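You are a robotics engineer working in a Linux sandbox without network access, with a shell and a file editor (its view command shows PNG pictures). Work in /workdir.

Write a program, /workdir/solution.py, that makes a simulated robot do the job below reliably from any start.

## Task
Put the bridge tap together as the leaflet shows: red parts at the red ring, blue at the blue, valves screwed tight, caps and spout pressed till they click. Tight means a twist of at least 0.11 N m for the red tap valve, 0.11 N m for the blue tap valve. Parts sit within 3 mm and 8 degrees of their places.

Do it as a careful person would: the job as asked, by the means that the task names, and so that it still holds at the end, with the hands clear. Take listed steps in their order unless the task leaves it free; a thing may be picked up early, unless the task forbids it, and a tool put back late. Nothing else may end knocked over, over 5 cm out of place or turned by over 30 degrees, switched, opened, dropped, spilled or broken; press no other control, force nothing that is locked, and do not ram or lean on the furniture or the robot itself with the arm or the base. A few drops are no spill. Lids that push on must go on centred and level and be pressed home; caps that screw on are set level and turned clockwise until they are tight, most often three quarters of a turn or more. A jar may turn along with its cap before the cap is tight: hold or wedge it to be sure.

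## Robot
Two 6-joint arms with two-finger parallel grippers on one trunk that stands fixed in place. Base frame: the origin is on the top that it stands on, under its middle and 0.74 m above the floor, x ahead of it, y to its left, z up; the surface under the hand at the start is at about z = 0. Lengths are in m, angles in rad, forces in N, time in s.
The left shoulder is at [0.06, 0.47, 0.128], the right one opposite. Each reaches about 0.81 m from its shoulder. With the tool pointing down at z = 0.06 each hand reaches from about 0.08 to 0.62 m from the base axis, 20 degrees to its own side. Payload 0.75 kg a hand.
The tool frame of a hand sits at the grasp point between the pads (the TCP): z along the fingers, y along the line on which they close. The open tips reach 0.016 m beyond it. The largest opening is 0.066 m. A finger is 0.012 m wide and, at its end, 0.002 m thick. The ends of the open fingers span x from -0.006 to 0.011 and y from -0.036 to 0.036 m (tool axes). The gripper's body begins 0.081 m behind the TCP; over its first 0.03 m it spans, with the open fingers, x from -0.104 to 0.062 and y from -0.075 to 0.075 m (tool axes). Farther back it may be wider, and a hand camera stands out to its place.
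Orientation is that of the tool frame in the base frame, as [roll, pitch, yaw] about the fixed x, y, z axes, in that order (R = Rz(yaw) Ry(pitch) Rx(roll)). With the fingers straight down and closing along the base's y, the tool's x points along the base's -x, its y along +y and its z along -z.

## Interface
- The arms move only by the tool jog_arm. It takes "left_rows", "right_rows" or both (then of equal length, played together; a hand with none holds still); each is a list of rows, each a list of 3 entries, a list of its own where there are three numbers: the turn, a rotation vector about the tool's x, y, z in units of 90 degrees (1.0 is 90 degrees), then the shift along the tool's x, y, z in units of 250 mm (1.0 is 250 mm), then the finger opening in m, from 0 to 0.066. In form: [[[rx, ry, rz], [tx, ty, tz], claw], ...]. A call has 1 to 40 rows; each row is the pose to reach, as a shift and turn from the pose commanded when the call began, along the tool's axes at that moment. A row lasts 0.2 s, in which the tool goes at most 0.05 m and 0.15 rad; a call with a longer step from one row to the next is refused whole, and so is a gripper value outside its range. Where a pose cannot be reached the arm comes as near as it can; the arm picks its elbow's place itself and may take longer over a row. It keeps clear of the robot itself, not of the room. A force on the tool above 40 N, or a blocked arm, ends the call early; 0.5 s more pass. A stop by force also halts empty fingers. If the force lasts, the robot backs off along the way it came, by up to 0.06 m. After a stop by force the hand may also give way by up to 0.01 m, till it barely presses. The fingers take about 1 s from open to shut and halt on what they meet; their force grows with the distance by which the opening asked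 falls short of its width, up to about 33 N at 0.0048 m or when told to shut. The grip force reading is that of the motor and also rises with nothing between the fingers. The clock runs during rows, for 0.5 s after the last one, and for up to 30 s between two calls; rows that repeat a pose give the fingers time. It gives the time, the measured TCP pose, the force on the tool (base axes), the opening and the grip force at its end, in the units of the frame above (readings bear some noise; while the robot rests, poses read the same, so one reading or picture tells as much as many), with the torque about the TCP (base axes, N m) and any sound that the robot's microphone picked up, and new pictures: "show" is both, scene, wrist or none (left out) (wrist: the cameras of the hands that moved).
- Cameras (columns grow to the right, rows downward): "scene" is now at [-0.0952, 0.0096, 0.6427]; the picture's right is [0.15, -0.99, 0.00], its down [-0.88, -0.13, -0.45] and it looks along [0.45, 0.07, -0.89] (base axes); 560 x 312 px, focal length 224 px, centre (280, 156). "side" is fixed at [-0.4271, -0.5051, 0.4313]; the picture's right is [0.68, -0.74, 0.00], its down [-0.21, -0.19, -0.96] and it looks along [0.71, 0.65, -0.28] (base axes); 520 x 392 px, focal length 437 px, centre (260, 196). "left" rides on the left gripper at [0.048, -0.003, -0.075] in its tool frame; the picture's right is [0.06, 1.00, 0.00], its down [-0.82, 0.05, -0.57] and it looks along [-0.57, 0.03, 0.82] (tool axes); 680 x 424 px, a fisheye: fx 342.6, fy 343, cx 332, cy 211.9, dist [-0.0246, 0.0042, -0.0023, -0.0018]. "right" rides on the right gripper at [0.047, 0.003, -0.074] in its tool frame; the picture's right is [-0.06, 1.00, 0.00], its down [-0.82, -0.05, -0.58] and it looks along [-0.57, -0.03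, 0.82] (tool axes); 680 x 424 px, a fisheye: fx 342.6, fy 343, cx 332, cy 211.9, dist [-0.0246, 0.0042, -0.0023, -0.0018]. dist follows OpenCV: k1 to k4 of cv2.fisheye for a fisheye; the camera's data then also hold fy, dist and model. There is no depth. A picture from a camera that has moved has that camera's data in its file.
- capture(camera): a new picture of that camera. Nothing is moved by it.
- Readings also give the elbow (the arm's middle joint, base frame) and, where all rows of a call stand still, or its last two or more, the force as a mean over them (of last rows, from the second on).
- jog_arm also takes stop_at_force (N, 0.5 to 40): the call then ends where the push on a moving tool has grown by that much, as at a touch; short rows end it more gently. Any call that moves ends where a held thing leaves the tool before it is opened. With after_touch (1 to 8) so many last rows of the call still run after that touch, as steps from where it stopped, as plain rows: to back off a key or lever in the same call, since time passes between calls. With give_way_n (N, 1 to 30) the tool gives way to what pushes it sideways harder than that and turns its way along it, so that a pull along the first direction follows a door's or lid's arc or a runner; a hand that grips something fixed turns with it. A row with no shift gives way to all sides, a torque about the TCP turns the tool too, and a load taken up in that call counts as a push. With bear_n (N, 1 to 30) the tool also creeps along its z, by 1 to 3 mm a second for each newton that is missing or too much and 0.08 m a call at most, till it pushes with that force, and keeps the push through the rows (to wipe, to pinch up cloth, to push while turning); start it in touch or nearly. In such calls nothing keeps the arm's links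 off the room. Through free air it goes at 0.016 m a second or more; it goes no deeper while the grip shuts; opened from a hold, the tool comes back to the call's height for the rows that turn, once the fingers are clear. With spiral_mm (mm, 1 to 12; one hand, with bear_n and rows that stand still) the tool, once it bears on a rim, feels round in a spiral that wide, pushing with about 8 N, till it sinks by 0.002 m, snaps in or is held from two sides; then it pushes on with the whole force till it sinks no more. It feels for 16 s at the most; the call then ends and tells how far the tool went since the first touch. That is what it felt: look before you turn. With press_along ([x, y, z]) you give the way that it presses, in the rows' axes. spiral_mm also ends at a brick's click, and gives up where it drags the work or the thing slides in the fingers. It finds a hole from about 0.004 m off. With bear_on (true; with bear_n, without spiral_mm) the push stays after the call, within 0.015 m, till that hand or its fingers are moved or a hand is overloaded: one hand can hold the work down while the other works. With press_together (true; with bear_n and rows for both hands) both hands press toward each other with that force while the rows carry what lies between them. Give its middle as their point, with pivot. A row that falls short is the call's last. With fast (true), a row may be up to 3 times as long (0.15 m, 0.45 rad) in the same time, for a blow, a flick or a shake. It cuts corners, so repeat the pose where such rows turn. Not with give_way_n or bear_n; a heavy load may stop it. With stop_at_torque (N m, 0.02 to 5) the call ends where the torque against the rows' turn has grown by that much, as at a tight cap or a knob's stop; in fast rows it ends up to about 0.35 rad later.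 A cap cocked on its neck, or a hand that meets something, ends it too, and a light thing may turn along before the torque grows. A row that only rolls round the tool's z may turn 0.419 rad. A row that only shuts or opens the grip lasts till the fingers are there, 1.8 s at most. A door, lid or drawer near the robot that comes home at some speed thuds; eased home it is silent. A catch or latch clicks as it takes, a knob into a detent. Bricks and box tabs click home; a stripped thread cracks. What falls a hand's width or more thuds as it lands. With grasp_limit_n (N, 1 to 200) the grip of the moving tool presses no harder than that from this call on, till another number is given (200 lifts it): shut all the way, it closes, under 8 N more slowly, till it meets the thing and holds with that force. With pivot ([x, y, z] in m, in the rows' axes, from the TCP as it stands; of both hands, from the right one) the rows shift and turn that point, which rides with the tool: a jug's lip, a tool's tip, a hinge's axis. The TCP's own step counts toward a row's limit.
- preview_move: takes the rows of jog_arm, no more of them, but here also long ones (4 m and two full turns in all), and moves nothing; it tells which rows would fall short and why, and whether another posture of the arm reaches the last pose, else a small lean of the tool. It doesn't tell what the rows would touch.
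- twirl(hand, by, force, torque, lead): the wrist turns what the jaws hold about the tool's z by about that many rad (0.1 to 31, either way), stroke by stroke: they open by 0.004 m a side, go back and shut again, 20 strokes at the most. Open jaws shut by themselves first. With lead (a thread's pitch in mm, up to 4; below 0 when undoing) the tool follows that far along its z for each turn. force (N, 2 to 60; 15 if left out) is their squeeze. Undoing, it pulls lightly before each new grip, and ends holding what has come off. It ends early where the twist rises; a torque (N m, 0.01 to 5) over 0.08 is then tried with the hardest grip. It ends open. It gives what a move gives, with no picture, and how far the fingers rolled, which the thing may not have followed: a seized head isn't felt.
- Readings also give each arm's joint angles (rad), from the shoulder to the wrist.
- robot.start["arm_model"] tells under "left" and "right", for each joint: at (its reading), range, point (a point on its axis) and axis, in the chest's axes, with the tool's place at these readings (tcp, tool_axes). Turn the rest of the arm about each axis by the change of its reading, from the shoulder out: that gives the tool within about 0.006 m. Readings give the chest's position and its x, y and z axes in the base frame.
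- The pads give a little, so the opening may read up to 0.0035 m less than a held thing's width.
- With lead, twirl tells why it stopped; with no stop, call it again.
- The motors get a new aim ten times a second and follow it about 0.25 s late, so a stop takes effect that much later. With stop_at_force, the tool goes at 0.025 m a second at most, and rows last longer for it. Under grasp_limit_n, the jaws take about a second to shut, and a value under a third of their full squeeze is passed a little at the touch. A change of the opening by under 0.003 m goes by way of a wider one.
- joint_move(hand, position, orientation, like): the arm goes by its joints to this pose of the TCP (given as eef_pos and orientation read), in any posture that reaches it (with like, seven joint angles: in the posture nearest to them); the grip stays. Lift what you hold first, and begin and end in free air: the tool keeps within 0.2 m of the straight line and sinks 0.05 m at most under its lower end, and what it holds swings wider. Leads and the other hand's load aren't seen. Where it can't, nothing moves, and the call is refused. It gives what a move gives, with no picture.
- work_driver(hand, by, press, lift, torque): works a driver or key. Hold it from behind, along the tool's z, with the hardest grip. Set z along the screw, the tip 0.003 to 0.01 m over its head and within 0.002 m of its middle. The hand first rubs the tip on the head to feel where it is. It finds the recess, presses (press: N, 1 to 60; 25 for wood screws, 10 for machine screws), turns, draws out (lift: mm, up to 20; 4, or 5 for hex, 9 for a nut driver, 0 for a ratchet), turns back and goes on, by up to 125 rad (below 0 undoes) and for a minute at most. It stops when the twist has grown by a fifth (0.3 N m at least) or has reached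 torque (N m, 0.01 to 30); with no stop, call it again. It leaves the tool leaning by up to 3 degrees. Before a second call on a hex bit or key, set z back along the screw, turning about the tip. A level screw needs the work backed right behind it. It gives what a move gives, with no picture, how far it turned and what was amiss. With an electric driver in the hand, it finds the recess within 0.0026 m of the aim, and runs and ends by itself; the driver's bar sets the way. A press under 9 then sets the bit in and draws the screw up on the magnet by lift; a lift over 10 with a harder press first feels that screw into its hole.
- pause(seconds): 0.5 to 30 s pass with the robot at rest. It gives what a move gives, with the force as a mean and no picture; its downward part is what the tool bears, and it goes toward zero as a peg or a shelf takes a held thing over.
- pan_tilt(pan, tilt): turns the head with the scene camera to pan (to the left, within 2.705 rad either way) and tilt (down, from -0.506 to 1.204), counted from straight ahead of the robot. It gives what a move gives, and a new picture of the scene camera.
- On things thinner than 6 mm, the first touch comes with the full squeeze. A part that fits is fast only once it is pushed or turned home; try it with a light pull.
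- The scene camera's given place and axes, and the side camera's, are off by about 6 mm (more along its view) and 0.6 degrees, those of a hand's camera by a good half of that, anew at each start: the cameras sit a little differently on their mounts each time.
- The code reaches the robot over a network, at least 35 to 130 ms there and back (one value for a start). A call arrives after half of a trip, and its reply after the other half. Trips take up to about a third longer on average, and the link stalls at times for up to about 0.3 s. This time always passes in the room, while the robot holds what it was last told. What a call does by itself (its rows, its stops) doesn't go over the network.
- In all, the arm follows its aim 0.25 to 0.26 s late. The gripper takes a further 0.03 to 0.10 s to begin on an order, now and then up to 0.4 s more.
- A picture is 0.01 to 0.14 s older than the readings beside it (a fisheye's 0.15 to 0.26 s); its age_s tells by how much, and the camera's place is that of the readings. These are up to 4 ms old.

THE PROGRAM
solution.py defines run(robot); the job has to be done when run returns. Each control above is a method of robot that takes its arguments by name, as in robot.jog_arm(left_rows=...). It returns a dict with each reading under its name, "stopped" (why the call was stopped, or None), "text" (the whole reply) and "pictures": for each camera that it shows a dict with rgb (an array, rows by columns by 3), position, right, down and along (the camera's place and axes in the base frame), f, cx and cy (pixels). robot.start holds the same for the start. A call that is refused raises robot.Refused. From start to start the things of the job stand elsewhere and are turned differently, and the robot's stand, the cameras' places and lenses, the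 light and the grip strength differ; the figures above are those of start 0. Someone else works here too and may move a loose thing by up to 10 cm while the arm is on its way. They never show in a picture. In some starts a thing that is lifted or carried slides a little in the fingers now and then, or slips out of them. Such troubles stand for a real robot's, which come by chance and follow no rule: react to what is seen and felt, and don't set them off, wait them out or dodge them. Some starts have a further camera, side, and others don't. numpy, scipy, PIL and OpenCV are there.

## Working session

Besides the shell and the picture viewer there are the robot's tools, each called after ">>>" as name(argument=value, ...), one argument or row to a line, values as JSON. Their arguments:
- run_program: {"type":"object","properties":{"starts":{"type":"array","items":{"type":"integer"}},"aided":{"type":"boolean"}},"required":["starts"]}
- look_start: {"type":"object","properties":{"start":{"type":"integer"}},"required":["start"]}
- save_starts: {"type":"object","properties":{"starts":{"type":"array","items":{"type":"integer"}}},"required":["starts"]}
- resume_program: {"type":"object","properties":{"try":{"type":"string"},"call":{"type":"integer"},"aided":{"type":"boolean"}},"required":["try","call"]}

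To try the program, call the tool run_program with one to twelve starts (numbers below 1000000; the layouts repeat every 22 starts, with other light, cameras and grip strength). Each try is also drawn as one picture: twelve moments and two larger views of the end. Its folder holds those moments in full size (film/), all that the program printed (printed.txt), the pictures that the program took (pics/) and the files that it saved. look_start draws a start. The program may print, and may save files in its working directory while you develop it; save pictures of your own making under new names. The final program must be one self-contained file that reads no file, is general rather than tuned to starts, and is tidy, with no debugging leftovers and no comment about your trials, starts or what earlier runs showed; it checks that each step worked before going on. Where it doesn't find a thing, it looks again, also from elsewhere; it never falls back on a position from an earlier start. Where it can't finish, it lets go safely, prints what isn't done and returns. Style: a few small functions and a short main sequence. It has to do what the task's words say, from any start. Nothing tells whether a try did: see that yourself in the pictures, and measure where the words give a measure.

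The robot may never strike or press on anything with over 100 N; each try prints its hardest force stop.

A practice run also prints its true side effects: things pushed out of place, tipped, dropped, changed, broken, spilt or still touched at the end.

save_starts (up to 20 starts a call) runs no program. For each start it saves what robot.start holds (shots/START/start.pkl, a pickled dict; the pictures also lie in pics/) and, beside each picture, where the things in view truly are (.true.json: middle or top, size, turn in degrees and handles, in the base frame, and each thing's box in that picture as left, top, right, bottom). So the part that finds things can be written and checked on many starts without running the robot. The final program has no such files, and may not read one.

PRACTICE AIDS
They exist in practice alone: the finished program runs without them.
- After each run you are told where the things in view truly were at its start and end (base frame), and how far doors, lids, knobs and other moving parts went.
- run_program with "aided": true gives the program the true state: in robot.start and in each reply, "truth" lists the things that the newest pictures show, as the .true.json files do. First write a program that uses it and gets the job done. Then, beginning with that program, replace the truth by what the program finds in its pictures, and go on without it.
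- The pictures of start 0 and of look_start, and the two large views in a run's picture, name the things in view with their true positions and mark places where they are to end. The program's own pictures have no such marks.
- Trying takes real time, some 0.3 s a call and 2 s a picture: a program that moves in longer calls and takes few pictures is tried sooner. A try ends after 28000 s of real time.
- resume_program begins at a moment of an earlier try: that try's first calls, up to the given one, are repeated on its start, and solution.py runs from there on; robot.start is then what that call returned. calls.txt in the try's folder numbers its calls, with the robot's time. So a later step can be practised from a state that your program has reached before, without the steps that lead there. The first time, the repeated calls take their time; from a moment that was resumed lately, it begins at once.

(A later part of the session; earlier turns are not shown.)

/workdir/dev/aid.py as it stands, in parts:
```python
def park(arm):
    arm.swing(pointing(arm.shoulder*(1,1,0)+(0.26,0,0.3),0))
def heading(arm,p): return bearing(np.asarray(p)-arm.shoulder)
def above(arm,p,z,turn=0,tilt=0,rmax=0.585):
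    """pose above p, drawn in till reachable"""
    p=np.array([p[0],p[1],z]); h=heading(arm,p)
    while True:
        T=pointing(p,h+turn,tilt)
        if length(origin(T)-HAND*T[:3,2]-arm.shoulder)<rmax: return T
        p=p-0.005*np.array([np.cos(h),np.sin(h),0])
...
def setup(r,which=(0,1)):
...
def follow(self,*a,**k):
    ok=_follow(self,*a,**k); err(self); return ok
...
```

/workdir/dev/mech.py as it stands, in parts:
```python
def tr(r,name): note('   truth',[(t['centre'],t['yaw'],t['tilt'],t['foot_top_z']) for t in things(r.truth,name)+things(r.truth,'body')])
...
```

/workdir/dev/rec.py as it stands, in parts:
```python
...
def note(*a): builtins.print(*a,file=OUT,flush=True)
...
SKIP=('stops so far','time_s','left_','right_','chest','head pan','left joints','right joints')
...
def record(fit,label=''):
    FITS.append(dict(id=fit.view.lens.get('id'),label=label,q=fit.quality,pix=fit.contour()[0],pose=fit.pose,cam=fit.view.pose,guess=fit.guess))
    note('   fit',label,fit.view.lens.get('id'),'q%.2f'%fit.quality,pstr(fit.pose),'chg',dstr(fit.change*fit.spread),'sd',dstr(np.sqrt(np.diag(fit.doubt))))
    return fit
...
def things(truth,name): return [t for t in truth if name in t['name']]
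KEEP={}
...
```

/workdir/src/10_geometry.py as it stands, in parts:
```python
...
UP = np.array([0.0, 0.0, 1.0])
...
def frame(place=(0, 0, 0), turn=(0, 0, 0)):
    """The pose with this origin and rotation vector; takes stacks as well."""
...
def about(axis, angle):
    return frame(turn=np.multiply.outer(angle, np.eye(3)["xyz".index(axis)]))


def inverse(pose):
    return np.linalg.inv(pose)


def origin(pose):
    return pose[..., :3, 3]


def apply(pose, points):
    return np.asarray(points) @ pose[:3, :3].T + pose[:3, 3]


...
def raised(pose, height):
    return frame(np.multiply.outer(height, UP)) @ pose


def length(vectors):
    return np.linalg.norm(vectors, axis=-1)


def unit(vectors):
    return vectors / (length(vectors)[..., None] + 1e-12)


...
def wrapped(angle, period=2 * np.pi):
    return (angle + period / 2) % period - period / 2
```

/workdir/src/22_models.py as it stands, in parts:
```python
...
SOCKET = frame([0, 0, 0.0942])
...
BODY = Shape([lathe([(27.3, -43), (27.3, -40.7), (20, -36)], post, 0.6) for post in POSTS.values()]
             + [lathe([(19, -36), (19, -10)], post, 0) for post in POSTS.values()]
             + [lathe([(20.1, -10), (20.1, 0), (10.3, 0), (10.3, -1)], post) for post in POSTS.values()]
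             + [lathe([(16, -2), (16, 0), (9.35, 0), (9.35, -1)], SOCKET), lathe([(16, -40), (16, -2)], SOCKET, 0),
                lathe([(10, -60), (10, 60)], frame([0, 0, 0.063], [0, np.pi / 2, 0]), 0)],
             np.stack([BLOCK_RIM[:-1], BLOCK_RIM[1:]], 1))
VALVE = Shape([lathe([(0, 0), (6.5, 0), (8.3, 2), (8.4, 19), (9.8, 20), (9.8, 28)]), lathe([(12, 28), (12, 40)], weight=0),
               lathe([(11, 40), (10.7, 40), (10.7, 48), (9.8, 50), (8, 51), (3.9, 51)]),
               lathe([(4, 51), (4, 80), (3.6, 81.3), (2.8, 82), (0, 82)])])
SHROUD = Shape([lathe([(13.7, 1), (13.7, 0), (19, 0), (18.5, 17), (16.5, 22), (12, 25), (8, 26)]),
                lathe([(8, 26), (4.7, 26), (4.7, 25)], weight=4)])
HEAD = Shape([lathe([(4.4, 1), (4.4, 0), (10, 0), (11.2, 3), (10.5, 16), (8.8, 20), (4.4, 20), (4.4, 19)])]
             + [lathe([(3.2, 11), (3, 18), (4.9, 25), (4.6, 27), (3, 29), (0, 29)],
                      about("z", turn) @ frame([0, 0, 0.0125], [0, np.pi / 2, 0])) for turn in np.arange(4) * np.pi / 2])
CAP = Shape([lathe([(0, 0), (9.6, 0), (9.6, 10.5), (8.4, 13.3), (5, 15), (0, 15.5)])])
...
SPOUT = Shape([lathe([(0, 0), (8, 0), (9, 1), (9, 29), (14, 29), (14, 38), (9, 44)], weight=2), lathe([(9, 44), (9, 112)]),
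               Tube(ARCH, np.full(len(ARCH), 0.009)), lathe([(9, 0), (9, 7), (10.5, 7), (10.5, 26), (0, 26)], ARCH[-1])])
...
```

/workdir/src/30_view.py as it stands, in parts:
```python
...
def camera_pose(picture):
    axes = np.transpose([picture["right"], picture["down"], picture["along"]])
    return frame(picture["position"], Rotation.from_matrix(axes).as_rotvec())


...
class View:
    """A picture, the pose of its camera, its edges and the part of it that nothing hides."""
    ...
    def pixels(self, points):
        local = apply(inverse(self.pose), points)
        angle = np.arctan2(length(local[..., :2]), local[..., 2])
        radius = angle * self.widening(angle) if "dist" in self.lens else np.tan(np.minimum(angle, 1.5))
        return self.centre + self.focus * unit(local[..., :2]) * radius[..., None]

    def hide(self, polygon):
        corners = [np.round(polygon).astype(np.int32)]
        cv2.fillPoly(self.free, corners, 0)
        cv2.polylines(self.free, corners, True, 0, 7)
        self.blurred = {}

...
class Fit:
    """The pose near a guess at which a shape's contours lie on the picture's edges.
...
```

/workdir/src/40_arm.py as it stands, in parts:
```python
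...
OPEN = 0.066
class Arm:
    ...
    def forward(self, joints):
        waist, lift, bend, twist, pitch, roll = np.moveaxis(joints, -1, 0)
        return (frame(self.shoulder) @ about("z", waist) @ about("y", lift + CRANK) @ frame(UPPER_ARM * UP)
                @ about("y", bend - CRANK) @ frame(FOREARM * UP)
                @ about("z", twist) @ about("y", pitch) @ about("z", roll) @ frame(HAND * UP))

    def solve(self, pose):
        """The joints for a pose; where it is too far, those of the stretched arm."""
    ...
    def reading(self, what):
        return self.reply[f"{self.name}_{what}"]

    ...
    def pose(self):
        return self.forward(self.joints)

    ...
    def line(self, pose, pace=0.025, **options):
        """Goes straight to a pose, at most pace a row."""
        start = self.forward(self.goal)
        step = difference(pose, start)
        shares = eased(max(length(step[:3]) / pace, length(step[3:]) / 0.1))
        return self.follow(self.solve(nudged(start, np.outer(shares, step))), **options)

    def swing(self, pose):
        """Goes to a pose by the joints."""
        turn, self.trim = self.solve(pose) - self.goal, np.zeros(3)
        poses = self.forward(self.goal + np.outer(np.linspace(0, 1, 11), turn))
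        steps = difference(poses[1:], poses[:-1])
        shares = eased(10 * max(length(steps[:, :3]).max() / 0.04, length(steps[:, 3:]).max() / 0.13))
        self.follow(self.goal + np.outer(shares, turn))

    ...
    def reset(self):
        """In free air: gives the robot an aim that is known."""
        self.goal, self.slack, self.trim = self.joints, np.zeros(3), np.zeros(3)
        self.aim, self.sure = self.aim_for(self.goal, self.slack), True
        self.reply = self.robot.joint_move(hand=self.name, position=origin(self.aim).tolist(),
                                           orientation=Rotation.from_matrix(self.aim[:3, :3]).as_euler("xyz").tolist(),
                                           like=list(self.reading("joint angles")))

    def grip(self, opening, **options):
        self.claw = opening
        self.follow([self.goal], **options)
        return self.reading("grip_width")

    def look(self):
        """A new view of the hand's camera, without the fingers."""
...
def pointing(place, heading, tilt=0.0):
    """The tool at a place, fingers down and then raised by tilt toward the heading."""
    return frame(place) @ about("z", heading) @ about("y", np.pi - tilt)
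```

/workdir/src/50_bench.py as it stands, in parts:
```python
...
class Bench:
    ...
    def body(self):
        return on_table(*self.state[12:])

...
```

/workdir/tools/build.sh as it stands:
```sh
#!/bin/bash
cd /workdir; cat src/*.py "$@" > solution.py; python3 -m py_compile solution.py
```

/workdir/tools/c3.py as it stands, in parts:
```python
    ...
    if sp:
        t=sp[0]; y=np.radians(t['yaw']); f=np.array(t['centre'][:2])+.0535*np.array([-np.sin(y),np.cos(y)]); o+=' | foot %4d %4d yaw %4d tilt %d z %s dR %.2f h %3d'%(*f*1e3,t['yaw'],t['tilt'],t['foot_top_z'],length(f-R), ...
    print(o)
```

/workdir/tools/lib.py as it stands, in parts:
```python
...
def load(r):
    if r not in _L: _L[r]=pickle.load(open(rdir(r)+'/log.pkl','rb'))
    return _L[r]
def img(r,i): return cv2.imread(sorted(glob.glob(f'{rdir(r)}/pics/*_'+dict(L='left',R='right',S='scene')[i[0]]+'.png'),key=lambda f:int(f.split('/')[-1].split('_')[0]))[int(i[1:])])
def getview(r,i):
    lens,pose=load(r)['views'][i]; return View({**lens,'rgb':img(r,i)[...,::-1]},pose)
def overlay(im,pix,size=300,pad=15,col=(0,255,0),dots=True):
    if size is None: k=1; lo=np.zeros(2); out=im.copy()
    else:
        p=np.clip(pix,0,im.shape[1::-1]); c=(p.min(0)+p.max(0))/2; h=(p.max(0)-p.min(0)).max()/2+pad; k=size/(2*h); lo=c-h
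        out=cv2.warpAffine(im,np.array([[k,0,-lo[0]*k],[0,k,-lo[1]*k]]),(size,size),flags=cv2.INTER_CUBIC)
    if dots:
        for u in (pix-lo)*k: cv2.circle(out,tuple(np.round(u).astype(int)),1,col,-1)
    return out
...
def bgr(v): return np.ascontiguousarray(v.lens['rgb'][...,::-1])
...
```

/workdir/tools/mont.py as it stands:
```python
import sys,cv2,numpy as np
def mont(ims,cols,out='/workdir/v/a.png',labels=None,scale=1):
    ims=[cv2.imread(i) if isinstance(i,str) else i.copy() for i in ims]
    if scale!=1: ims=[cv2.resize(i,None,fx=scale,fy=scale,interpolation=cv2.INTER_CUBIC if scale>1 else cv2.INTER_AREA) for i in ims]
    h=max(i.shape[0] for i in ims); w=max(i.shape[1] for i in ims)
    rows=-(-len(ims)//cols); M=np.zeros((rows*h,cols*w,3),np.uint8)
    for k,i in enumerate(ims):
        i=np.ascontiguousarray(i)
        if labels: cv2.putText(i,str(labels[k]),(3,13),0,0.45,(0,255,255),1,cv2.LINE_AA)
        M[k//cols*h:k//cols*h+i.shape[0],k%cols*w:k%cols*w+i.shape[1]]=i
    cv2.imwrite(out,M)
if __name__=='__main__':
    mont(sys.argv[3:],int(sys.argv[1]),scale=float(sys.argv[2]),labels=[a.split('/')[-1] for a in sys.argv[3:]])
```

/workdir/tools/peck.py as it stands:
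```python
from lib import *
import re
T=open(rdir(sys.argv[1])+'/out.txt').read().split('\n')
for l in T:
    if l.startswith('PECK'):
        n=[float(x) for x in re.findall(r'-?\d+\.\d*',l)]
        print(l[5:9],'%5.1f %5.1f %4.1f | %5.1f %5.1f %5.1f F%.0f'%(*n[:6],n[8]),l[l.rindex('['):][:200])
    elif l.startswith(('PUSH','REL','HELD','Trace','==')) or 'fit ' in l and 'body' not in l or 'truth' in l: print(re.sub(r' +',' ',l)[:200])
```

```bash
cd /workdir && for s in 0 20; do python3 tools/peck.py $s | sed -n '3,$p' | sed 's/, 0, \[0.0, 0.094.*//; s/ sd .*//' | cut -c1-150; done
```

```text
 fit spout R6 q0.57 [ 383. -285.9 13.5] r[ -0.3 -0.7 -86.2] chg [-3. 4.7 -0.5] [ 0.3 -0.6 0.8]
 fit spout R7 q0.50 [ 384.2 -285.4 12.5] r[ 0. -1.8 -86.7] chg [-0.5 1.2 -1. ] [ 0.8 -0.5 -0.5]
 fit spout R8 q0.55 [ 383.4 -285. 13.9] r[ -0.5 -1.1 -85.5] chg [-0.4 -0.7 1.3] [-0.7 0.1 1.2]
 truth [([0.325, -0.292, 0.102], -87.0, 0, [0.014, 0.19]), ([0.146, 0.053, 0.047], -87.0
 fit held R10 q0.53 [ 385. -283.7 124.3] r[ 0.5 -0.8 -84.9] chg [-2.3 -0.7 -1.1] [-0.2 -1.1 -0.1]
 truth [([0.327, -0.292, 0.211], -86.0, 1, [0.122, 0.3]), ([0.146, 0.053, 0.047], -87.0
 truth [([0.093, 0.04, 0.19], -87.0, 5, [0.101, 0.279]), ([0.146, 0.053, 0.047], -87.0
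 fit spout L6 q0.38 [154.6 46. 102.9] r[ -0.4 -4.6 -84.7] chg [ 5.3 6.9 -1.9] [ 2.5 -2.7 1.4]
REL [ 8.4 5.9 36.9] r[ 2.8 -3.8 2.3] own [ 3.4 -0.4 39.6] r[ 0.1 -0.6 0.5]
 fit spout L7 q0.37 [144.5 41.7 98.6] r[ -1. 0.8 -86.1] chg [ 8.9 -3.5 -6.3] [-1.2 0.6 0. ]
REL [11.1 -3.7 32. ] r[-1.6 -0.3 0.1] own [ 3.4 -0.4 39.6] r[ 0.1 -0.6 0.5]
spou  -0.1   0.2  0.0 |  -0.2   0.5   2.0 F7 []
spou   0.2  -1.2  0.0 |  -0.3   0.7   2.2 F7 []
spou   0.3  -1.4  0.0 |   1.5   0.1   2.2 F8 []
spou  -0.9  -1.6  0.0 |  -1.1  -0.6   2.1 F7 []
spou   0.6  -1.9  0.0 |   1.3  -0.8   1.9 F8 []
spou  -0.2   2.6  0.0 |  -1.2   4.2   1.7 F8 []
spou  -0.8  -2.1  0.0 |  -0.6  -1.9 -12.9 F4 []
 truth [([0.093, 0.039, 0.168], -86.0, 12, [0.078, 0.257]), ([0.146, 0.053, 0.047], -87.0
PUSH 0.015 [-0.5 -2.5 13.3] [0.9, 1.1, 3.3] []
PUSH 0.011 [-0.3 -2.7 9.2] [1.3, 0.4, 5.1] []
PUSH 0.007 [-0.8 -2.4 9.2] [0.4, 0.1, 6.2] []
PUSH 0.003 [-0.5 -1.1 8.8] [0.8, 0.7, 9.0] []
PUSH -0.001 [-0.5 0.3 8.4] [1.2, 0.4, 10.9] []
PUSH -0.005 [-0.7 1.5 7.9] [1.1, 3.5, 11.4] []
PUSH -0.009 [-0.9 3.4 7.2] [1.7, 5.1, 13.7] []
PUSH -0.013 [-0.8 3.7 7.1] [1.8, 4.0, 15.2] []
PUSH -0.017 [-1.1 4.6 6.8] [1.5, 3.3, 17.1] []
PUSH -0.021 [-1.3 5.9 6.2] [2.1, 3.9, 19.1] []
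PUSH -0.025 [-1.4 6.3 6. ] [1.5, 2.9, 21.2] []
PUSH -0.029 [-1.6 7.1 5.7] [1.3, 1.9, 23.6] []
 truth [([0.092, 0.048, 0.158], -86.0, 22, [0.071, 0.245]), ([0.146, 0.053, 0.047], -87.0
 truth [([0.093, 0.052, 0.158], -92.0, 21, [0.07, 0.246]), ([0.146, 0.053, 0.047], -87.0
PUSH turn [0.01, 0.05, 0.23] [4.3, 9.4, 11.6]
 truth [([0.094, 0.057, 0.158], -97.0, 21, [0.07, 0.246]), ([0.146, 0.053, 0.047], -87.0
PUSH turn [-0.4, 0.04, 0.07] [4.3, 5.1, 16.0]
 truth [([0.096, 0.062, 0.158], -102.0, 22, [0.071, 0.246]), ([0.146, 0.053, 0.047], -87.0
PUSH turn [-0.08, 0.09, 0.15] [-1.4, -8.5, 14.9]
 truth [([0.099, 0.068, 0.158], -108.0, 24, [0.071, 0.245]), ([0.146, 0.053, 0.047], -87.0
PUSH turn [-0.13, 0.15, 0.24] [1.1, -7.1, 17.4]
 truth [([0.079, 0.064, 0.056], -168.0, 103, [-0.021, 0.133]), ([0.146, 0.053, 0.047], -87.0
 fit spout R6 q0.48 [ 356.4 -338.7 12.4] r[ 0.2 -0.8 -92.1] chg [-0.1 -1.1 -1.6] [ 0.6 -0.4 -0.1]
 fit spout R7 q0.47 [ 356.1 -333.1 10.9] r[ 1.3 -1.3 -91.3] chg [-5.7 -0.6 -1.4] [1. 0.4 0.8]
 fit spout R8 q0.61 [ 354.6 -335.8 10. ] r[ 1.9 -1. -92.2] chg [ 2.8 -1.4 -0.8] [ 0.2 0.6 -1. ]
 truth [([0.304, -0.336, 0.102], -92.0, 1, [0.014, 0.19]), ([0.23, -0.033, 0.047], 176.0
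 fit held R10 q0.55 [ 351.7 -335.9 118.6] r[ 0.8 -0.8 -92.8] chg [-0.7 -1. 0.1] [-0.4 -0.8 0.3]
 truth [([0.304, -0.335, 0.211], -92.0, 1, [0.123, 0.299]), ([0.23, -0.033, 0.047], 176.0
 truth [([0.234, 0.019, 0.196], 177.0, 1, [0.107, 0.285]), ([0.23, -0.033, 0.047], 176.0
 fit spout L6 q0.41 [214.9 -30.8 102.2] r[ 1.3 -1.4 178.7] chg [10.7 -0.9 -4.2] [-1.2 -0.7 2.7]
REL [ 7.2 -0.5 39.4] r[-0.7 -0.2 3.6] own [-0.3 1. 41.1] r[ 0.3 -0.1 -0. ]
 fit spout L7 q0.39 [220.3 -49.1 105. ] r[ 5.8 5.3 175.4] chg [ 4.1 17. -1.5] [ 3.3 -3.6 -0.4]
REL [ 4.5 15.7 35.2] r[ 3.1 -3.5 -0.2] own [-0.3 1. 41.1] r[ 0.3 -0.1 -0. ]
spou  -0.1   0.2  0.0 |  -1.8  -0.6   0.7 F9 []
spou   0.5   0.3  0.0 |  -0.5   0.4   1.0 F9 []
spou   1.2  -0.0  0.0 |   0.4  -0.3   0.7 F10 []
spou   0.3   2.1  0.0 |   0.4   2.1   0.6 F8 []
spou   0.6  -1.9  0.0 |   0.7  -2.6 -11.5 F3 []
 truth [([0.222, 0.009, 0.161], -170.0, 11, [0.061, 0.26]), ([0.23, -0.033, 0.047], 176.0
PUSH 0.015 [ 1. -2.2 16. ] [7.0, 17.2, 3.8] []
PUSH 0.011 [ 0.6 -2.2 11.4] [6.3, 16.9, 2.1] []
PUSH 0.007 [ 0.4 -2.9 5.6] [6.5, 19.1, 2.8] []
PUSH 0.003 [ 0.2 -3.3 5.7] [5.4, 13.2, 4.2] []
PUSH -0.001 [ 0.2 -2.7 5.7] [6.1, 15.9, 8.4] []
PUSH -0.005 [-0.1 -2.3 5.9] [3.3, 9.9, 9.9] []
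PUSH -0.009 [ 0.1 -1.2 5.6] [0.6, 2.5, 9.0] []
PUSH -0.013 [-0.2 0.7 5.2] [4.0, 10.8, 19.7] []
PUSH -0.017 [-0.5 3. 4.4] [2.0, 8.5, 22.5] []
PUSH -0.021 [-0.5 3.5 -0.8] [2.1, 7.7, 22.5] []
PUSH -0.025 [-0.5 3.2 -6.2] [3.1, 9.8, 22.7] []
PUSH -0.029 [-0.5 3.3 -8.5] [1.2, 6.3, 22.1] []
 truth [([0.221, 0.014, 0.139], -171.0, 20, [0.033, 0.246]), ([0.23, -0.033, 0.047], 176.0
 truth [([0.226, 0.014, 0.138], -176.0, 21, [0.031, 0.245]), ([0.23, -0.033, 0.047], 176.0
PUSH turn [-0.04, -0.01, 0.03] [1.3, 1.9, 18.4]
 truth [([0.233, 0.014, 0.138], 177.0, 21, [0.031, 0.245]), ([0.23, -0.033, 0.047], 176.0
PUSH turn [0.06, -0.23, 0.07] [-3.2, -5.3, 14.3]
 truth [([0.238, 0.013, 0.137], 172.0, 23, [0.029, 0.244]), ([0.23, -0.033, 0.047], 176.0
PUSH turn [-0.46, 0.06, 0.05] [1.3, 2.4, 17.6]
 truth [([0.244, 0.012, 0.136], 166.0, 24, [0.027, 0.244]), ([0.23, -0.033, 0.047], 176.0
PUSH turn [0.08, -0.01, 0.01] [-0.3, -6.0, 12.1]
 truth [([0.245, -0.061, 0.057], -157.0, 57, [-0.012, 0.125]), ([0.23, -0.033, 0.047], 176.0
```

```bash
cd /workdir && cat > tools/c4.py <<'E'
from lib import *
ims=[];lab=[]
for r in (0,20):
    F={f['id']:f for f in load(r)['fits'] if f['label']!='body'}
    for i in ('R10','R11','L6','L7'):
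        im=img(r,i); ims.append(overlay(im,F[i]['pix'][::2],None) if i in F else im); lab.append(f'{r} {i}')
mont([ims[i] for i in (0,4,1,5,2,6,3,7)],2,labels=[lab[i] for i in (0,4,1,5,2,6,3,7)],scale=.9)
E
cd tools; python3 c4.py
```

```text
(no output)
```

View /workdir/v/a.png

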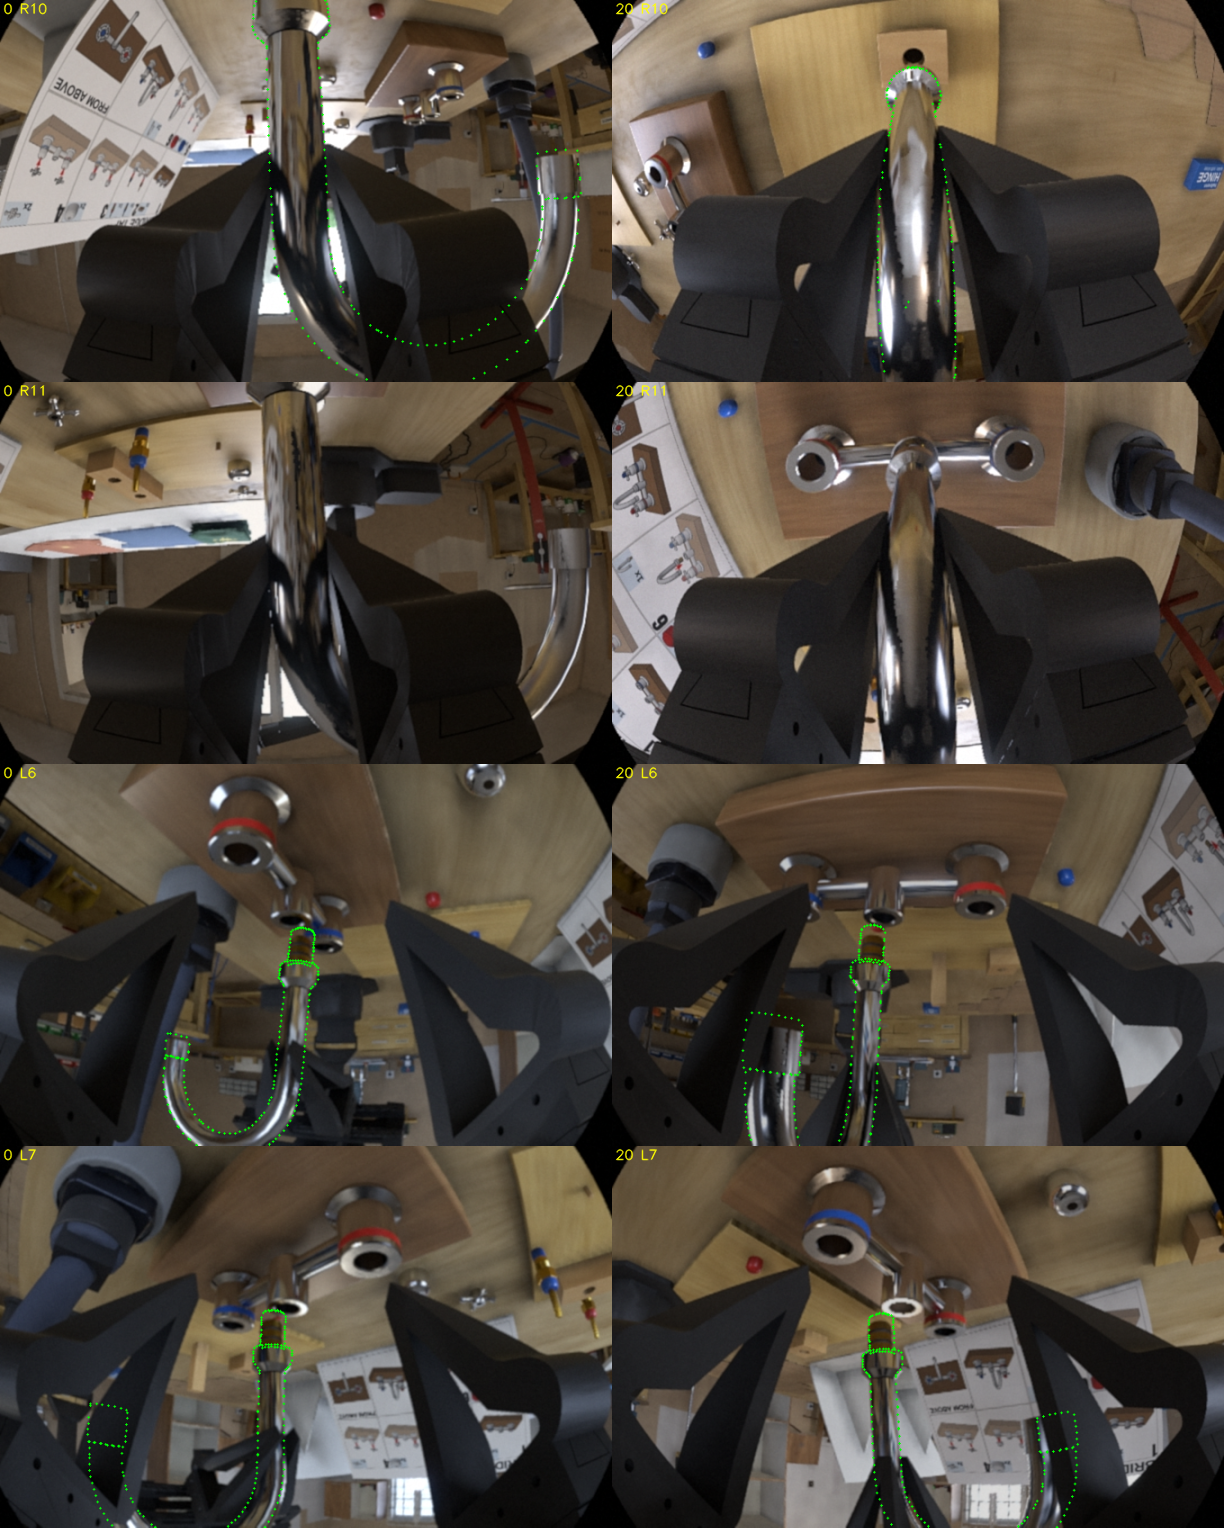

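```bash
cd /workdir && cat > dev/e9.py <<'E'

def said(A): return [l for l in A.reply['text'].split('\n') if not l.startswith(SKIP)]
def sink(A,goal,heights,limit=8):
    for h in heights:
        A.line(raised(goal,h),0.003)
        if A.reading('force')[2]>limit or 'snap' in A.reply['text']: break
    return (origin(A.pose)-origin(goal))[2]
def main(r):
    B=setup(r,(1,)); L,R=B.arms; A=R
    t=things(B.truth,'spout')[0]; y=np.radians(t['yaw']); P=frame([*t['centre'][:2],0.014],y*UP)@frame([0,0.0535,0])
    far=length((origin(B.body)-R.shoulder)[:2])>0.5
    g=pointing(0.068*UP,np.pi,0.9)@frame([-0.0025,0,-0.006]) if far else pointing(0.112*UP,-np.pi/2,0)@frame([-0.0025,0,0])
    R.swing(above(R,origin(P),0.3))
    for a in (2.6,3.4):
        R.swing(P@pointing(0.1*UP,a,0.4)@frame([0.03,0,-0.2])); P=record(Fit(R.look(),SPOUT,P,(5,5,2,.3,.3,3)),'spout').pose
    R.swing(above(R,origin(P),0.3)); R.swing(P@g@frame([0,0,-0.11])); 
    P=record(Fit(R.look(),SPOUT,P,(3,3,2,.5,.5,2)),'spout').pose
    R.line(P@g@frame([0,0,-0.03])); R.line(P@g); R.grip(0); R.look(); tr(r,'spout')
    R.line(raised(P@g,0.04),0.005); R.line(raised(P@g,0.11))
    held=inverse(g)
    def refit(held,k=1):
        v=A.look(); tool=v.pose@inverse(A.mount)
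        f=record(Fit(v,SPOUT,tool@held,k*np.array((1,.5,1,1,2,1)),pivot=tool@frame([0,0,.008])),'held'); tr(r,'spout'); return inverse(tool)@f.pose,v,f
    held,v,f=refit(held,1.5)
    S=frame(origin(B.body@SOCKET)-0.029*UP,(heading(R,origin(B.body))-(np.pi if far else -np.pi/2))*UP); seat=inverse(B.body)@S
    G=S@inverse(held)
    R.swing(raised(G,0.06)); R.line(raised(G,0.045)); R.line(frame(-0.05*unit((origin(G)-R.shoulder)*(1,1,0))*(1 if far else -.4))@raised(G,0.045))
    held,v,f=refit(held)
    for t in SPOUT.tubes[:2]: v.hide(cv2.convexHull(v.pixels(apply(f.pose,t.grid.reshape(-1,3))).astype(np.float32))[:,0])
    S=record(Fit(v,BODY,B.body,(2,2,2,.5,.5,.5),pivot=B.body@SOCKET),'stack').pose@seat
    spots=np.random.default_rng(0).normal(size=(600,3))*(0.002,0.002,0); near=np.exp(-(length(spots-spots[:,None])/0.0016)**4); chance=np.ones(600); entry=0.029; n=0
    for i in range(20):
        goal=frame(spots[np.argmax(near@chance)])@S@inverse(held)
        A.line(raised(goal,entry+0.012),0.008); held,v,f=refit(held,.5)
        goal=frame(spots[np.argmax(near@chance)])@S@inverse(held)
        A.line(raised(goal,entry+0.008),0.003); A.trim=A.trim-0.5*(origin(A.pose@held)-origin(goal@held))*(1,1,0)
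        A.line(raised(goal,entry+0.004),0.003); a0=origin(A.pose@held)-origin(S)
        h=sink(A,goal,entry+np.array([0.001,-0.002,-0.005,-0.008,-0.011]),7)
        at=origin(A.pose@held)-origin(S)
        note('PECK spout',(a0-entry*UP)*1e3,(at-entry*UP)*1e3,A.reading('force'),said(A))
        chance*=1-0.8*np.exp(-(length(spots-a0*(1,1,0))/0.0016)**4)
        if h<entry-0.006:
            n+=1
            if n==3 or i>10: break
    H=goal
    for z in np.arange(0.015,-0.03,-0.004):
        A.line(raised(H,z),0.004); note('PUSH %.3f'%z,(origin(A.pose@held)-origin(S))*1e3,A.reading('force'),said(A))
        if 'heard' in A.reply['text']: break
    refit(held); H=A.forward(A.goal)
    for a in (-.1,-.3,-.6):
        A.follow(A.solve(S@about('z',np.linspace(a/2,a,8))@inverse(S)@H)); A.look(); tr(r,'spout'); note('PUSH turn',A.reading('ft_torque'),A.reading('force'),said(A))
    A.grip(0.05); A.line(A.pose@frame([0,0,-0.05])); A.look(); tr(r,'spout')
E
tools/build.sh dev/rec.py dev/aid.py dev/mech.py dev/e9.py
```

```text
(no output)
```

>>> run_program(
  starts=[14,20],
  aided=true,
)

```text
start 14: the program ran to its end; ended at 122 s after 80 calls; force stops 0; side effects: none; picture: runs/018_start14/film.png
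truly, at the start (base frame, m): bridge tap body middle [0.236, 0.09, 0.047], turned 173.0 degrees; valve shroud middle [0.287, 0.503, 0.022], turned 86.0 degrees; cross head middle [0.35, 0.361, 0.019], turned 3.0 degrees; valve shroud middle [0.42, 0.243, 0.013], turned 146.0 degrees; cross head middle [0.536, 0.536, 0.01], turned 14.0 degrees; red tap valve middle [0.339, 0.482, 0.05], turned 101.0 degrees; red index cap middle [0.252, -0.151, 0.017], turned 104.0 degrees; blue tap valve middle [0.443, 0.39, 0.05], turned -94.0 degrees; blue index cap middle [0.277, -0.108, 0.017], turned -153.0 degrees; swan neck spout middle [0.308, -0.231, 0.102], turned -88.0 degrees; bridge tap parts board middle [0.325, 0.425, 0.021], turned -90.0 degrees; bridge tap parts board middle [0.265, -0.193, 0.05], turned -88.0 degrees; bridge tap leaflet middle [0.619, 0.069, 0.133], turned -80.0 degrees
truly, at the end (base frame, m): bridge tap body middle [0.234, 0.092, 0.047], turned 171.0 degrees; valve shroud middle [0.287, 0.503, 0.022], turned 86.0 degrees; cross head middle [0.35, 0.361, 0.019], turned 3.0 degrees; valve shroud middle [0.42, 0.243, 0.013], turned 146.0 degrees; cross head middle [0.536, 0.536, 0.01], turned 14.0 degrees; red tap valve middle [0.339, 0.482, 0.05], turned 101.0 degrees; red index cap middle [0.252, -0.151, 0.017], turned 104.0 degrees; blue tap valve middle [0.443, 0.39, 0.05], turned -94.0 degrees; blue index cap middle [0.277, -0.108, 0.017], turned -153.0 degrees; swan neck spout middle [0.183, 0.107, 0.157], turned -106.0 degrees; bridge tap parts board middle [0.325, 0.425, 0.021], turned -90.0 degrees; bridge tap parts board middle [0.265, -0.193, 0.05], turned -88.0 degrees; bridge tap leaflet middle [0.619, 0.069, 0.133], turned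 -80.0 degrees
truly, parts that move: brown spares box left lid wing turns from 90 (shut) to 0 (open) degrees: 0 at the start, 0 to 0 on the way, 0 at the end; brown spares box left back ear turns from 90 (shut) to 0 (open) degrees: 0 at the start, 0 to 0 on the way, 0 at the end; brown spares box tuck flap turns from 90 (shut) to 0 (open) degrees: -0 at the start, -0 to -0 on the way, -0 at the end; brown spares box lid turns from 90 (shut) to 0 (open) degrees: -0 at the start, -0 to -0 on the way, -0 at the end

start 20: the program ran to its end; ended at 147 s after 95 calls; force stops 0; side effects: none; picture: runs/018_start20/film.png
truly, at the start (base frame, m): bridge tap body middle [0.23, -0.033, 0.047], turned 176.0 degrees; valve shroud middle [0.205, 0.357, 0.022], turned 130.0 degrees; cross head middle [0.087, 0.331, 0.01], turned 119.0 degrees; valve shroud middle [0.26, 0.106, 0.013], turned -108.0 degrees; cross head middle [0.163, 0.115, 0.01], turned -155.0 degrees; red tap valve middle [0.306, 0.424, 0.05], turned -77.0 degrees; red index cap middle [0.174, -0.2, 0.017], turned -33.0 degrees; blue tap valve middle [0.318, 0.275, 0.052], turned -16.0 degrees; blue index cap middle [0.412, -0.111, 0.008], turned -116.0 degrees; swan neck spout middle [0.304, -0.337, 0.102], turned -92.0 degrees; bridge tap leaflet middle [0.577, -0.015, 0.133], turned -84.0 degrees; bridge tap parts board middle [0.275, 0.325, 0.021], turned -90.0 degrees; bridge tap parts board middle [0.264, -0.295, 0.05], turned -92.0 degrees
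truly, at the end (base frame, m): bridge tap body middle [0.229, -0.031, 0.047], turned 175.0 degrees; valve shroud middle [0.205, 0.357, 0.022], turned 130.0 degrees; cross head middle [0.087, 0.331, 0.01], turned 119.0 degrees; valve shroud middle [0.26, 0.106, 0.013], turned -108.0 degrees; cross head middle [0.163, 0.115, 0.01], turned -155.0 degrees; red tap valve middle [0.306, 0.424, 0.05], turned -77.0 degrees; red index cap middle [0.174, -0.2, 0.017], turned -33.0 degrees; blue tap valve middle [0.318, 0.275, 0.052], turned -16.0 degrees; blue index cap middle [0.412, -0.111, 0.008], turned -116.0 degrees; swan neck spout middle [0.249, 0.019, 0.157], turned 159.0 degrees; bridge tap parts board middle [0.275, 0.325, 0.021], turned -90.0 degrees; bridge tap parts board middle [0.264, -0.295, 0.05], turned -92.0 degrees; bridge tap leaflet middle [0.577, -0.015, 0.133], turned -84.0 degrees
truly, parts that move: brown spares box left lid wing turns from 90 (shut) to 0 (open) degrees: 0 at the start, 0 to 0 on the way, 0 at the end; brown spares box tuck flap turns from 90 (shut) to 0 (open) degrees: -0 at the start, -0 to -0 on the way, -0 at the end; brown spares box lid turns from 90 (shut) to 0 (open) degrees: -0 at the start, -0 to -0 on the way, -0 at the end; brown spares box left back ear turns from 90 (shut) to 0 (open) degrees: 0 at the start, 0 to 0 on the way, 0 at the end
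```

```bash
cd /workdir && for s in 14 20; do python3 tools/peck.py $s | sed -n '6,$p' | sed 's/, (\[[^(]*0.094.*//; s/ sd .*//; s/\(fit held R[0-9]* q....\).* chg/\1/' | cut -c1-150; done
```

```text
 truth [([0.308, -0.231, 0.102], -88.0, 0, [0.014, 0.19])
 fit held R10 q0.32 [-1.1 -0.5 3.5] [ 0.1 6.2 -0.2]
 truth [([0.31, -0.23, 0.201], -88.0, 4, [0.112, 0.29])
 fit held R11 q0.43 [-0.2 -0.1 0.8] [-0.1 1.4 0.2]
 truth [([0.168, 0.057, 0.184], -107.0, 2, [0.094, 0.273])
 fit stack R11 q0.67 [247.1 85.7 1.9] r[ -0.5 -0.2 173. ] chg [-3.4 1.6 1.9] [-0.2 0.3 -0.3]
 fit held R12 q0.46 [0. 0. 0.2] [-0.1 0.1 0.1]
 truth [([0.183, 0.102, 0.184], -108.0, 4, [0.095, 0.273])
spou   0.3  -0.8 -0.3 |   0.2  -0.7 -14.1 F4 []
 fit held R13 q0.43 [ 0.2 -0. 0.1] [-0. 0.7 0.1]
 truth [([0.185, 0.104, 0.181], -107.0, 2, [0.093, 0.27])
spou   0.4   0.2  0.0 |  -0.1   0.4 -13.7 F4 []
 fit held R14 q0.44 [-0. 0. 0.1] [ 0. 0.5 -0. ]
 truth [([0.183, 0.102, 0.181], -107.0, 2, [0.092, 0.269])
spou  -0.5  -0.1 -0.2 |  -0.5  -0.8 -13.1 F3 []
PUSH 0.015 [-0.6 -0.7 13. ] [-0.1, -0.4, 2.1] []
PUSH 0.011 [-0.5 1.5 11.6] [-1.2, -0.7, 2.1] []
PUSH 0.007 [-0.5 2.5 10.1] [-2.6, -1.1, 1.7] []
PUSH 0.003 [-2. 1.4 6.6] [-2.4, -4.1, 5.3] []
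PUSH -0.001 [ 4.1 -1.3 4.3] [-3.3, -5.3, 7.1] ['heard: snap']
 fit held R15 q0.40 [ 0.1 -0.1 -0.2] [ 0.1 3.6 -0.1]
 truth [([0.185, 0.105, 0.158], -104.0, 2, [0.069, 0.246])
 truth [([0.185, 0.105, 0.157], -104.0, 2, [0.069, 0.246])
PUSH turn [-0.36, -0.14, -0.09] [-4.0, -7.2, 7.3] ["right hand out of reach, approached as far as the arm can: row 1 (row 1: the arm can't take that p
 truth [([0.185, 0.103, 0.157], -104.0, 0, [0.069, 0.245])
PUSH turn [-0.16, 0.12, 0.23] [-1.9, -9.9, 9.4] []
 truth [([0.183, 0.107, 0.157], -106.0, 0, [0.069, 0.245])
PUSH turn [1.32, 0.12, 2.26] [3.4, -15.3, 3.8] []
 truth [([0.183, 0.107, 0.157], -106.0, 0, [0.069, 0.245])
 truth [([0.304, -0.336, 0.102], -92.0, 0, [0.014, 0.19])
 fit held R10 q0.53 [-1.4 0. 0.7] [ 0.1 0.1 -0. ]
 truth [([0.307, -0.336, 0.212], -92.0, 1, [0.123, 0.3])
 fit held R11 q0.50 [ 0.8 -0.1 -0.2] [-0.1 5. 0.2]
 truth [([0.256, 0.034, 0.195], 159.0, 6, [0.101, 0.289])
 fit stack R11 q0.52 [229.9 -33.6 0.2] r[ 0. 0.3 175.8] chg [-0.7 0.3 0.2] [ 0.2 -0. 0.3]
 fit held R12 q0.51 [ 0.4 -0. -0.2] [ 0. 0.8 -0. ]
 truth [([0.248, 0.017, 0.194], 160.0, 2, [0.105, 0.284])
spou  -1.2  -0.4  4.6 |  -0.5   0.3 -10.9 F2 []
 fit held R13 q0.46 [-0.1 -0. -0.1] [ 0. -0.3 0.1]
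 truth [([0.251, 0.02, 0.195], 160.0, 1, [0.106, 0.284])
spou   1.0  -0.0  3.7 |   1.6   0.6  -4.1 F8 []
 fit held R14 q0.50 [ 0. -0. -0.] [0. 1. 0.]
 truth [([0.249, 0.02, 0.194], 160.0, 2, [0.104, 0.285])
spou  -1.0   1.9  3.6 |  -0.8   1.2 -11.1 F4 []
 fit held R15 q0.49 [-0.1 0. -0. ] [ 0. 0.5 -0. ]
 truth [([0.252, 0.016, 0.193], 160.0, 2, [0.103, 0.283])
spou   1.3  -2.7  1.6 |   1.9  -0.7  -3.5 F8 []
 fit held R16 q0.51 [-0. 0. 0.] [0. 0.9 0. ]
 truth [([0.253, 0.02, 0.193], 160.0, 2, [0.103, 0.284])
spou   1.8   1.4  1.8 |   0.3   2.0 -12.2 F3 []
PUSH 0.015 [ 0.5 3.2 15.6] [4.4, 12.2, 2.7] []
PUSH 0.011 [ 0.6 2.9 10.3] [5.2, 12.9, 3.3] []
PUSH 0.007 [0.8 2.7 7.9] [3.6, 7.9, 1.8] []
PUSH 0.003 [0.2 2.7 1.8] [-0.8, -1.0, -3.4] []
PUSH -0.001 [0.2 2.6 0.9] [0.4, 1.8, 9.1] ['heard: snap']
 fit held R17 q0.57 [0.2 0. 0. ] [-0.1 2.1 0.3]
 truth [([0.25, 0.019, 0.155], 160.0, 2, [0.065, 0.246])
 truth [([0.249, 0.018, 0.156], 160.0, 1, [0.067, 0.245])
PUSH turn [-0.33, 0.25, 0.14] [2.0, 2.1, 9.4] []
 truth [([0.249, 0.017, 0.157], 160.0, 0, [0.069, 0.245])
PUSH turn [0.4, -0.15, 0.21] [-6.8, -17.2, -2.5] []
 truth [([0.249, 0.019, 0.157], 159.0, 0, [0.069, 0.245])
PUSH turn [-0.33, -1.99, 1.18] [-5.9, -15.9, -3.4] []
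 truth [([0.249, 0.019, 0.157], 159.0, 0, [0.069, 0.245])
```

```bash
cd /workdir && cat > dev/e10.py <<'E'

def shot(r,A,label):
    v=A.look(); KEEP.setdefault('shots',[]).append((v.lens['id'],label,r.truth)); return v
def closeup(r,B,t,label):
    c=np.array(t['centre']); A=min(B.arms,key=lambda a:length((c-a.shoulder)[:2])); d=length((c-A.shoulder)[:2])
    if d>0.66 or c[2]<-0.02 or d<0.12: return
    use(B,A); sp=things(B.truth,'spout'); near=sp and length((c-sp[0]['centre'])[:2])<0.16 or 'spout' in t['name'] or 'board' in t['name']
    A.claw=OPEN
    T=pointing([c[0],c[1],0.02],heading(A,c),0.35*(d>0.52))@frame([0.02+0.02*bool(near),0,-0.21 if near else -0.14])
    if A.name=='right': A.swing(above(A,origin(A.pose),0.25)); A.swing(above(A,origin(T),0.25))
    A.swing(T); shot(r,A,(label,t))
    if not A.sure: A.reset()
def use(B,A):
    if getattr(B,'cur',A) is not A: B.cur.swing(above(B.cur,origin(B.cur.pose),0.28)); park(B.cur)
    B.cur=A
def scene(r,B,label):
    B.cur.swing(above(B.cur,origin(B.cur.pose),0.28)); park(B.cur)
    p=r.pan_tilt(pan=0,tilt=1.0)['pictures']['scene']; View(p,camera_pose(p)); KEEP.setdefault('shots',[]).append((p['id'],label,r.truth)); B.truth=r.truth
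def main(r):
    B=setup(r,(1,0)); L,R=B.arms; B.cur=L
    scene(r,B,('scene',None))
    for t in sorted(B.truth,key=lambda t:-t['centre'][1]):
        if any(k in t['name'] for k in ('valve','head','index','spout','board')): closeup(r,B,t,'close')
    rng=np.random.default_rng(int(origin(B.body)[0]*1e6))
    todo=[(L,'shroud',SHROUD,.012),(L,'head',HEAD,.012),(L,'tap valve',VALVE,.037),(R,'index',CAP,.009)]
    done=[]
    for A,name,S,z in todo:
        T=things(B.truth,name)
        def room(t): return min([length(np.subtract(t['centre'],o['centre'])[:2]) for o in B.truth if o is not t and 'board' not in o['name']])*(t['tilt']<3)*(0.2<length((t['centre']-A.shoulder)[:2])<0.5)
        k=int(np.argmax([room(t) for t in T]))
        if room(T[k])<(0.12 if A is R else 0.06): continue
        use(B,A); c=np.array([*T[k]['centre'][:2],T[k]['foot_top_z'][0]]); h=heading(A,c)
        if S is HEAD: h+=wrapped(np.radians(T[k]['yaw']+45)-h,np.pi/2)
        P=frame(c,(h-np.pi/4*(S is HEAD))*UP); g=pointing(z*UP,np.pi/4*(S is HEAD),0)@frame([-0.0025,0,-0.012])
        A.claw=OPEN; A.swing(above(A,origin(A.pose),0.25)); A.swing(above(A,c,0.25)); A.swing(raised(P@g,0.06))
        f=record(Fit(shot(r,A,('pre',T[k])),S,P,(4,4,2,1,1,3*(S is HEAD))),name); P=f.pose
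        if f.quality<0.2: continue
        A.line(P@g); A.grip(0); A.line(raised(P@g,0.18)); shot(r,A,('held',T[k])); A.line(raised(P@g,0.18)@about('y',-rng.uniform(0,.7))); A.grip(OPEN); done.append(name)
        if not A.sure: A.reset()
    old=B.truth; scene(r,B,('scene2',None))
    for t in sorted(B.truth,key=lambda t:-t['centre'][1]):
        if any(k in t['name'] for k in ('valve','head','index')) and min(length(np.subtract(t['centre'],o['centre'])) for o in old)>0.008: closeup(r,B,t,'dropped')
E
tools/build.sh dev/rec.py dev/aid.py dev/e10.py
```

```text
(no output)
```

>>> run_program(
  starts=[26,37],
  aided=true,
)

```text
start 26: the program ran to its end; ended at 207 s after 126 calls; force stops 0; side effects: none; picture: runs/019_start26/film.png
truly, at the start (base frame, m): bridge tap body middle [0.275, -0.027, 0.047], turned -140.0 degrees; valve shroud middle [0.347, 0.3, 0.022], turned 61.0 degrees; cross head middle [0.514, 0.408, 0.01], turned 90.0 degrees; valve shroud middle [0.34, 0.187, 0.022], turned -15.0 degrees; cross head middle [0.163, 0.266, 0.014], turned -65.0 degrees; red tap valve middle [0.45, 0.255, 0.05], turned 88.0 degrees; red index cap middle [0.262, -0.218, 0.017], turned -66.0 degrees; blue tap valve middle [0.504, 0.214, 0.041], turned 36.0 degrees; blue index cap middle [0.36, -0.306, 0.017], turned 68.0 degrees; swan neck spout middle [0.338, -0.372, 0.102], turned -86.0 degrees; bridge tap parts board middle [0.325, 0.275, 0.021], turned -90.0 degrees; bridge tap parts board middle [0.294, -0.334, 0.05], turned -86.0 degrees; bridge tap leaflet middle [0.614, -0.061, 0.133], turned -81.0 degrees
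truly, at the end (base frame, m): bridge tap body middle [0.275, -0.027, 0.047], turned -140.0 degrees; valve shroud middle [0.345, 0.302, 0.022], turned 59.0 degrees; cross head middle [0.553, 0.205, 0.01], turned 145.0 degrees; valve shroud middle [0.354, 0.169, 0.022], turned 0.0 degrees; cross head middle [0.163, 0.265, 0.014], turned -65.0 degrees; red tap valve middle [0.353, 0.257, 0.02], turned -117.0 degrees; red index cap middle [0.217, -0.286, 0.017], turned -64.0 degrees; blue tap valve middle [0.504, 0.214, 0.041], turned 36.0 degrees; blue index cap middle [0.36, -0.306, 0.017], turned 68.0 degrees; swan neck spout middle [0.338, -0.372, 0.102], turned -86.0 degrees; bridge tap parts board middle [0.294, -0.334, 0.05], turned -86.0 degrees; bridge tap parts board middle [0.325, 0.275, 0.021], turned -90.0 degrees
truly, parts that move: brown spares box left lid wing turns from 90 (shut) to 0 (open) degrees: 0 at the start, 0 to 0 on the way, 0 at the end; brown spares box tuck flap turns from 90 (shut) to 0 (open) degrees: -0 at the start, -0 to -0 on the way, -0 at the end; brown spares box lid turns from 90 (shut) to 0 (open) degrees: -0 at the start, -0 to -0 on the way, -0 at the end; brown spares box left back ear turns from 90 (shut) to 0 (open) degrees: 0 at the start, 0 to 0 on the way, 0 at the end

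start 37: the program ran to its end; ended at 216 s after 126 calls; force stops 0; side effects: none; picture: runs/019_start37/film.png
truly, at the start (base frame, m): bridge tap body middle [0.249, 0.109, 0.047], turned -91.0 degrees; valve shroud middle [0.101, 0.342, 0.013], turned 37.0 degrees; cross head middle [0.21, 0.504, 0.019], turned 134.0 degrees; valve shroud middle [0.31, 0.307, 0.022], turned -48.0 degrees; cross head middle [0.18, 0.308, 0.019], turned 3.0 degrees; red tap valve middle [0.545, 0.496, 0.011], turned -102.0 degrees; red index cap middle [0.208, -0.098, 0.017], turned -67.0 degrees; blue tap valve middle [0.395, 0.28, 0.041], turned 38.0 degrees; blue index cap middle [0.341, -0.227, 0.017], turned -159.0 degrees; swan neck spout middle [0.326, -0.27, 0.102], turned -99.0 degrees; bridge tap parts board middle [0.291, -0.224, 0.05], turned -99.0 degrees; bridge tap leaflet middle [0.601, 0.064, 0.133], turned -92.0 degrees; bridge tap parts board middle [0.325, 0.425, 0.021], turned -90.0 degrees
truly, at the end (base frame, m): bridge tap body middle [0.249, 0.109, 0.047], turned -91.0 degrees; valve shroud middle [0.101, 0.342, 0.013], turned 37.0 degrees; cross head middle [0.21, 0.504, 0.019], turned 134.0 degrees; valve shroud middle [0.365, 0.293, 0.02], turned -38.0 degrees; cross head middle [0.018, 0.059, 0.01], turned -3.0 degrees; red tap valve middle [0.545, 0.496, 0.011], turned -102.0 degrees; red index cap middle [0.292, -0.061, 0.008], turned 90.0 degrees; blue tap valve middle [0.469, 0.264, 0.011], turned 75.0 degrees; blue index cap middle [0.341, -0.227, 0.017], turned -159.0 degrees; swan neck spout middle [0.326, -0.27, 0.102], turned -99.0 degrees; bridge tap parts board middle [0.291, -0.224, 0.05], turned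 -99.0 degrees; bridge tap parts board middle [0.325, 0.425, 0.021], turned -90.0 degrees; bridge tap leaflet middle [0.602, 0.063, 0.133], turned -92.0 degrees
truly, parts that move: brown spares box left lid wing turns from 90 (shut) to 0 (open) degrees: 0 at the start, 0 to 0 on the way, 0 at the end; brown spares box left back ear turns from 90 (shut) to 0 (open) degrees: 0 at the start, 0 to 0 on the way, 0 at the end; brown spares box tuck flap turns from 90 (shut) to 0 (open) degrees: -0 at the start, -0 to -0 on the way, -0 at the end; brown spares box lid turns from 90 (shut) to 0 (open) degrees: -0 at the start, -0 to -0 on the way, -0 at the end
```

```bash
cd /workdir; cat > tools/c5.py <<'E'
from lib import *
ims=[];lab=[]
for r in sys.argv[2:]:
    for i,(l,t),T in load(r)['keep']['shots']:
        if l in sys.argv[1] and t and 'board' not in t['name']:
            v=getview(r,i); c=np.array(t['centre']); s=max(t['size'])*.7
            ims.append(overlay(bgr(v),v.pixels(c+s*np.array([v.pose[:3,0],-v.pose[:3,0]])),150,dots=False)); lab.append('%s %s %d'%(r,i,t['tilt']))
mont(ims,10,labels=lab)
E
cd tools; python3 c5.py close,dropped 26 37
```

```text
(no output)
```

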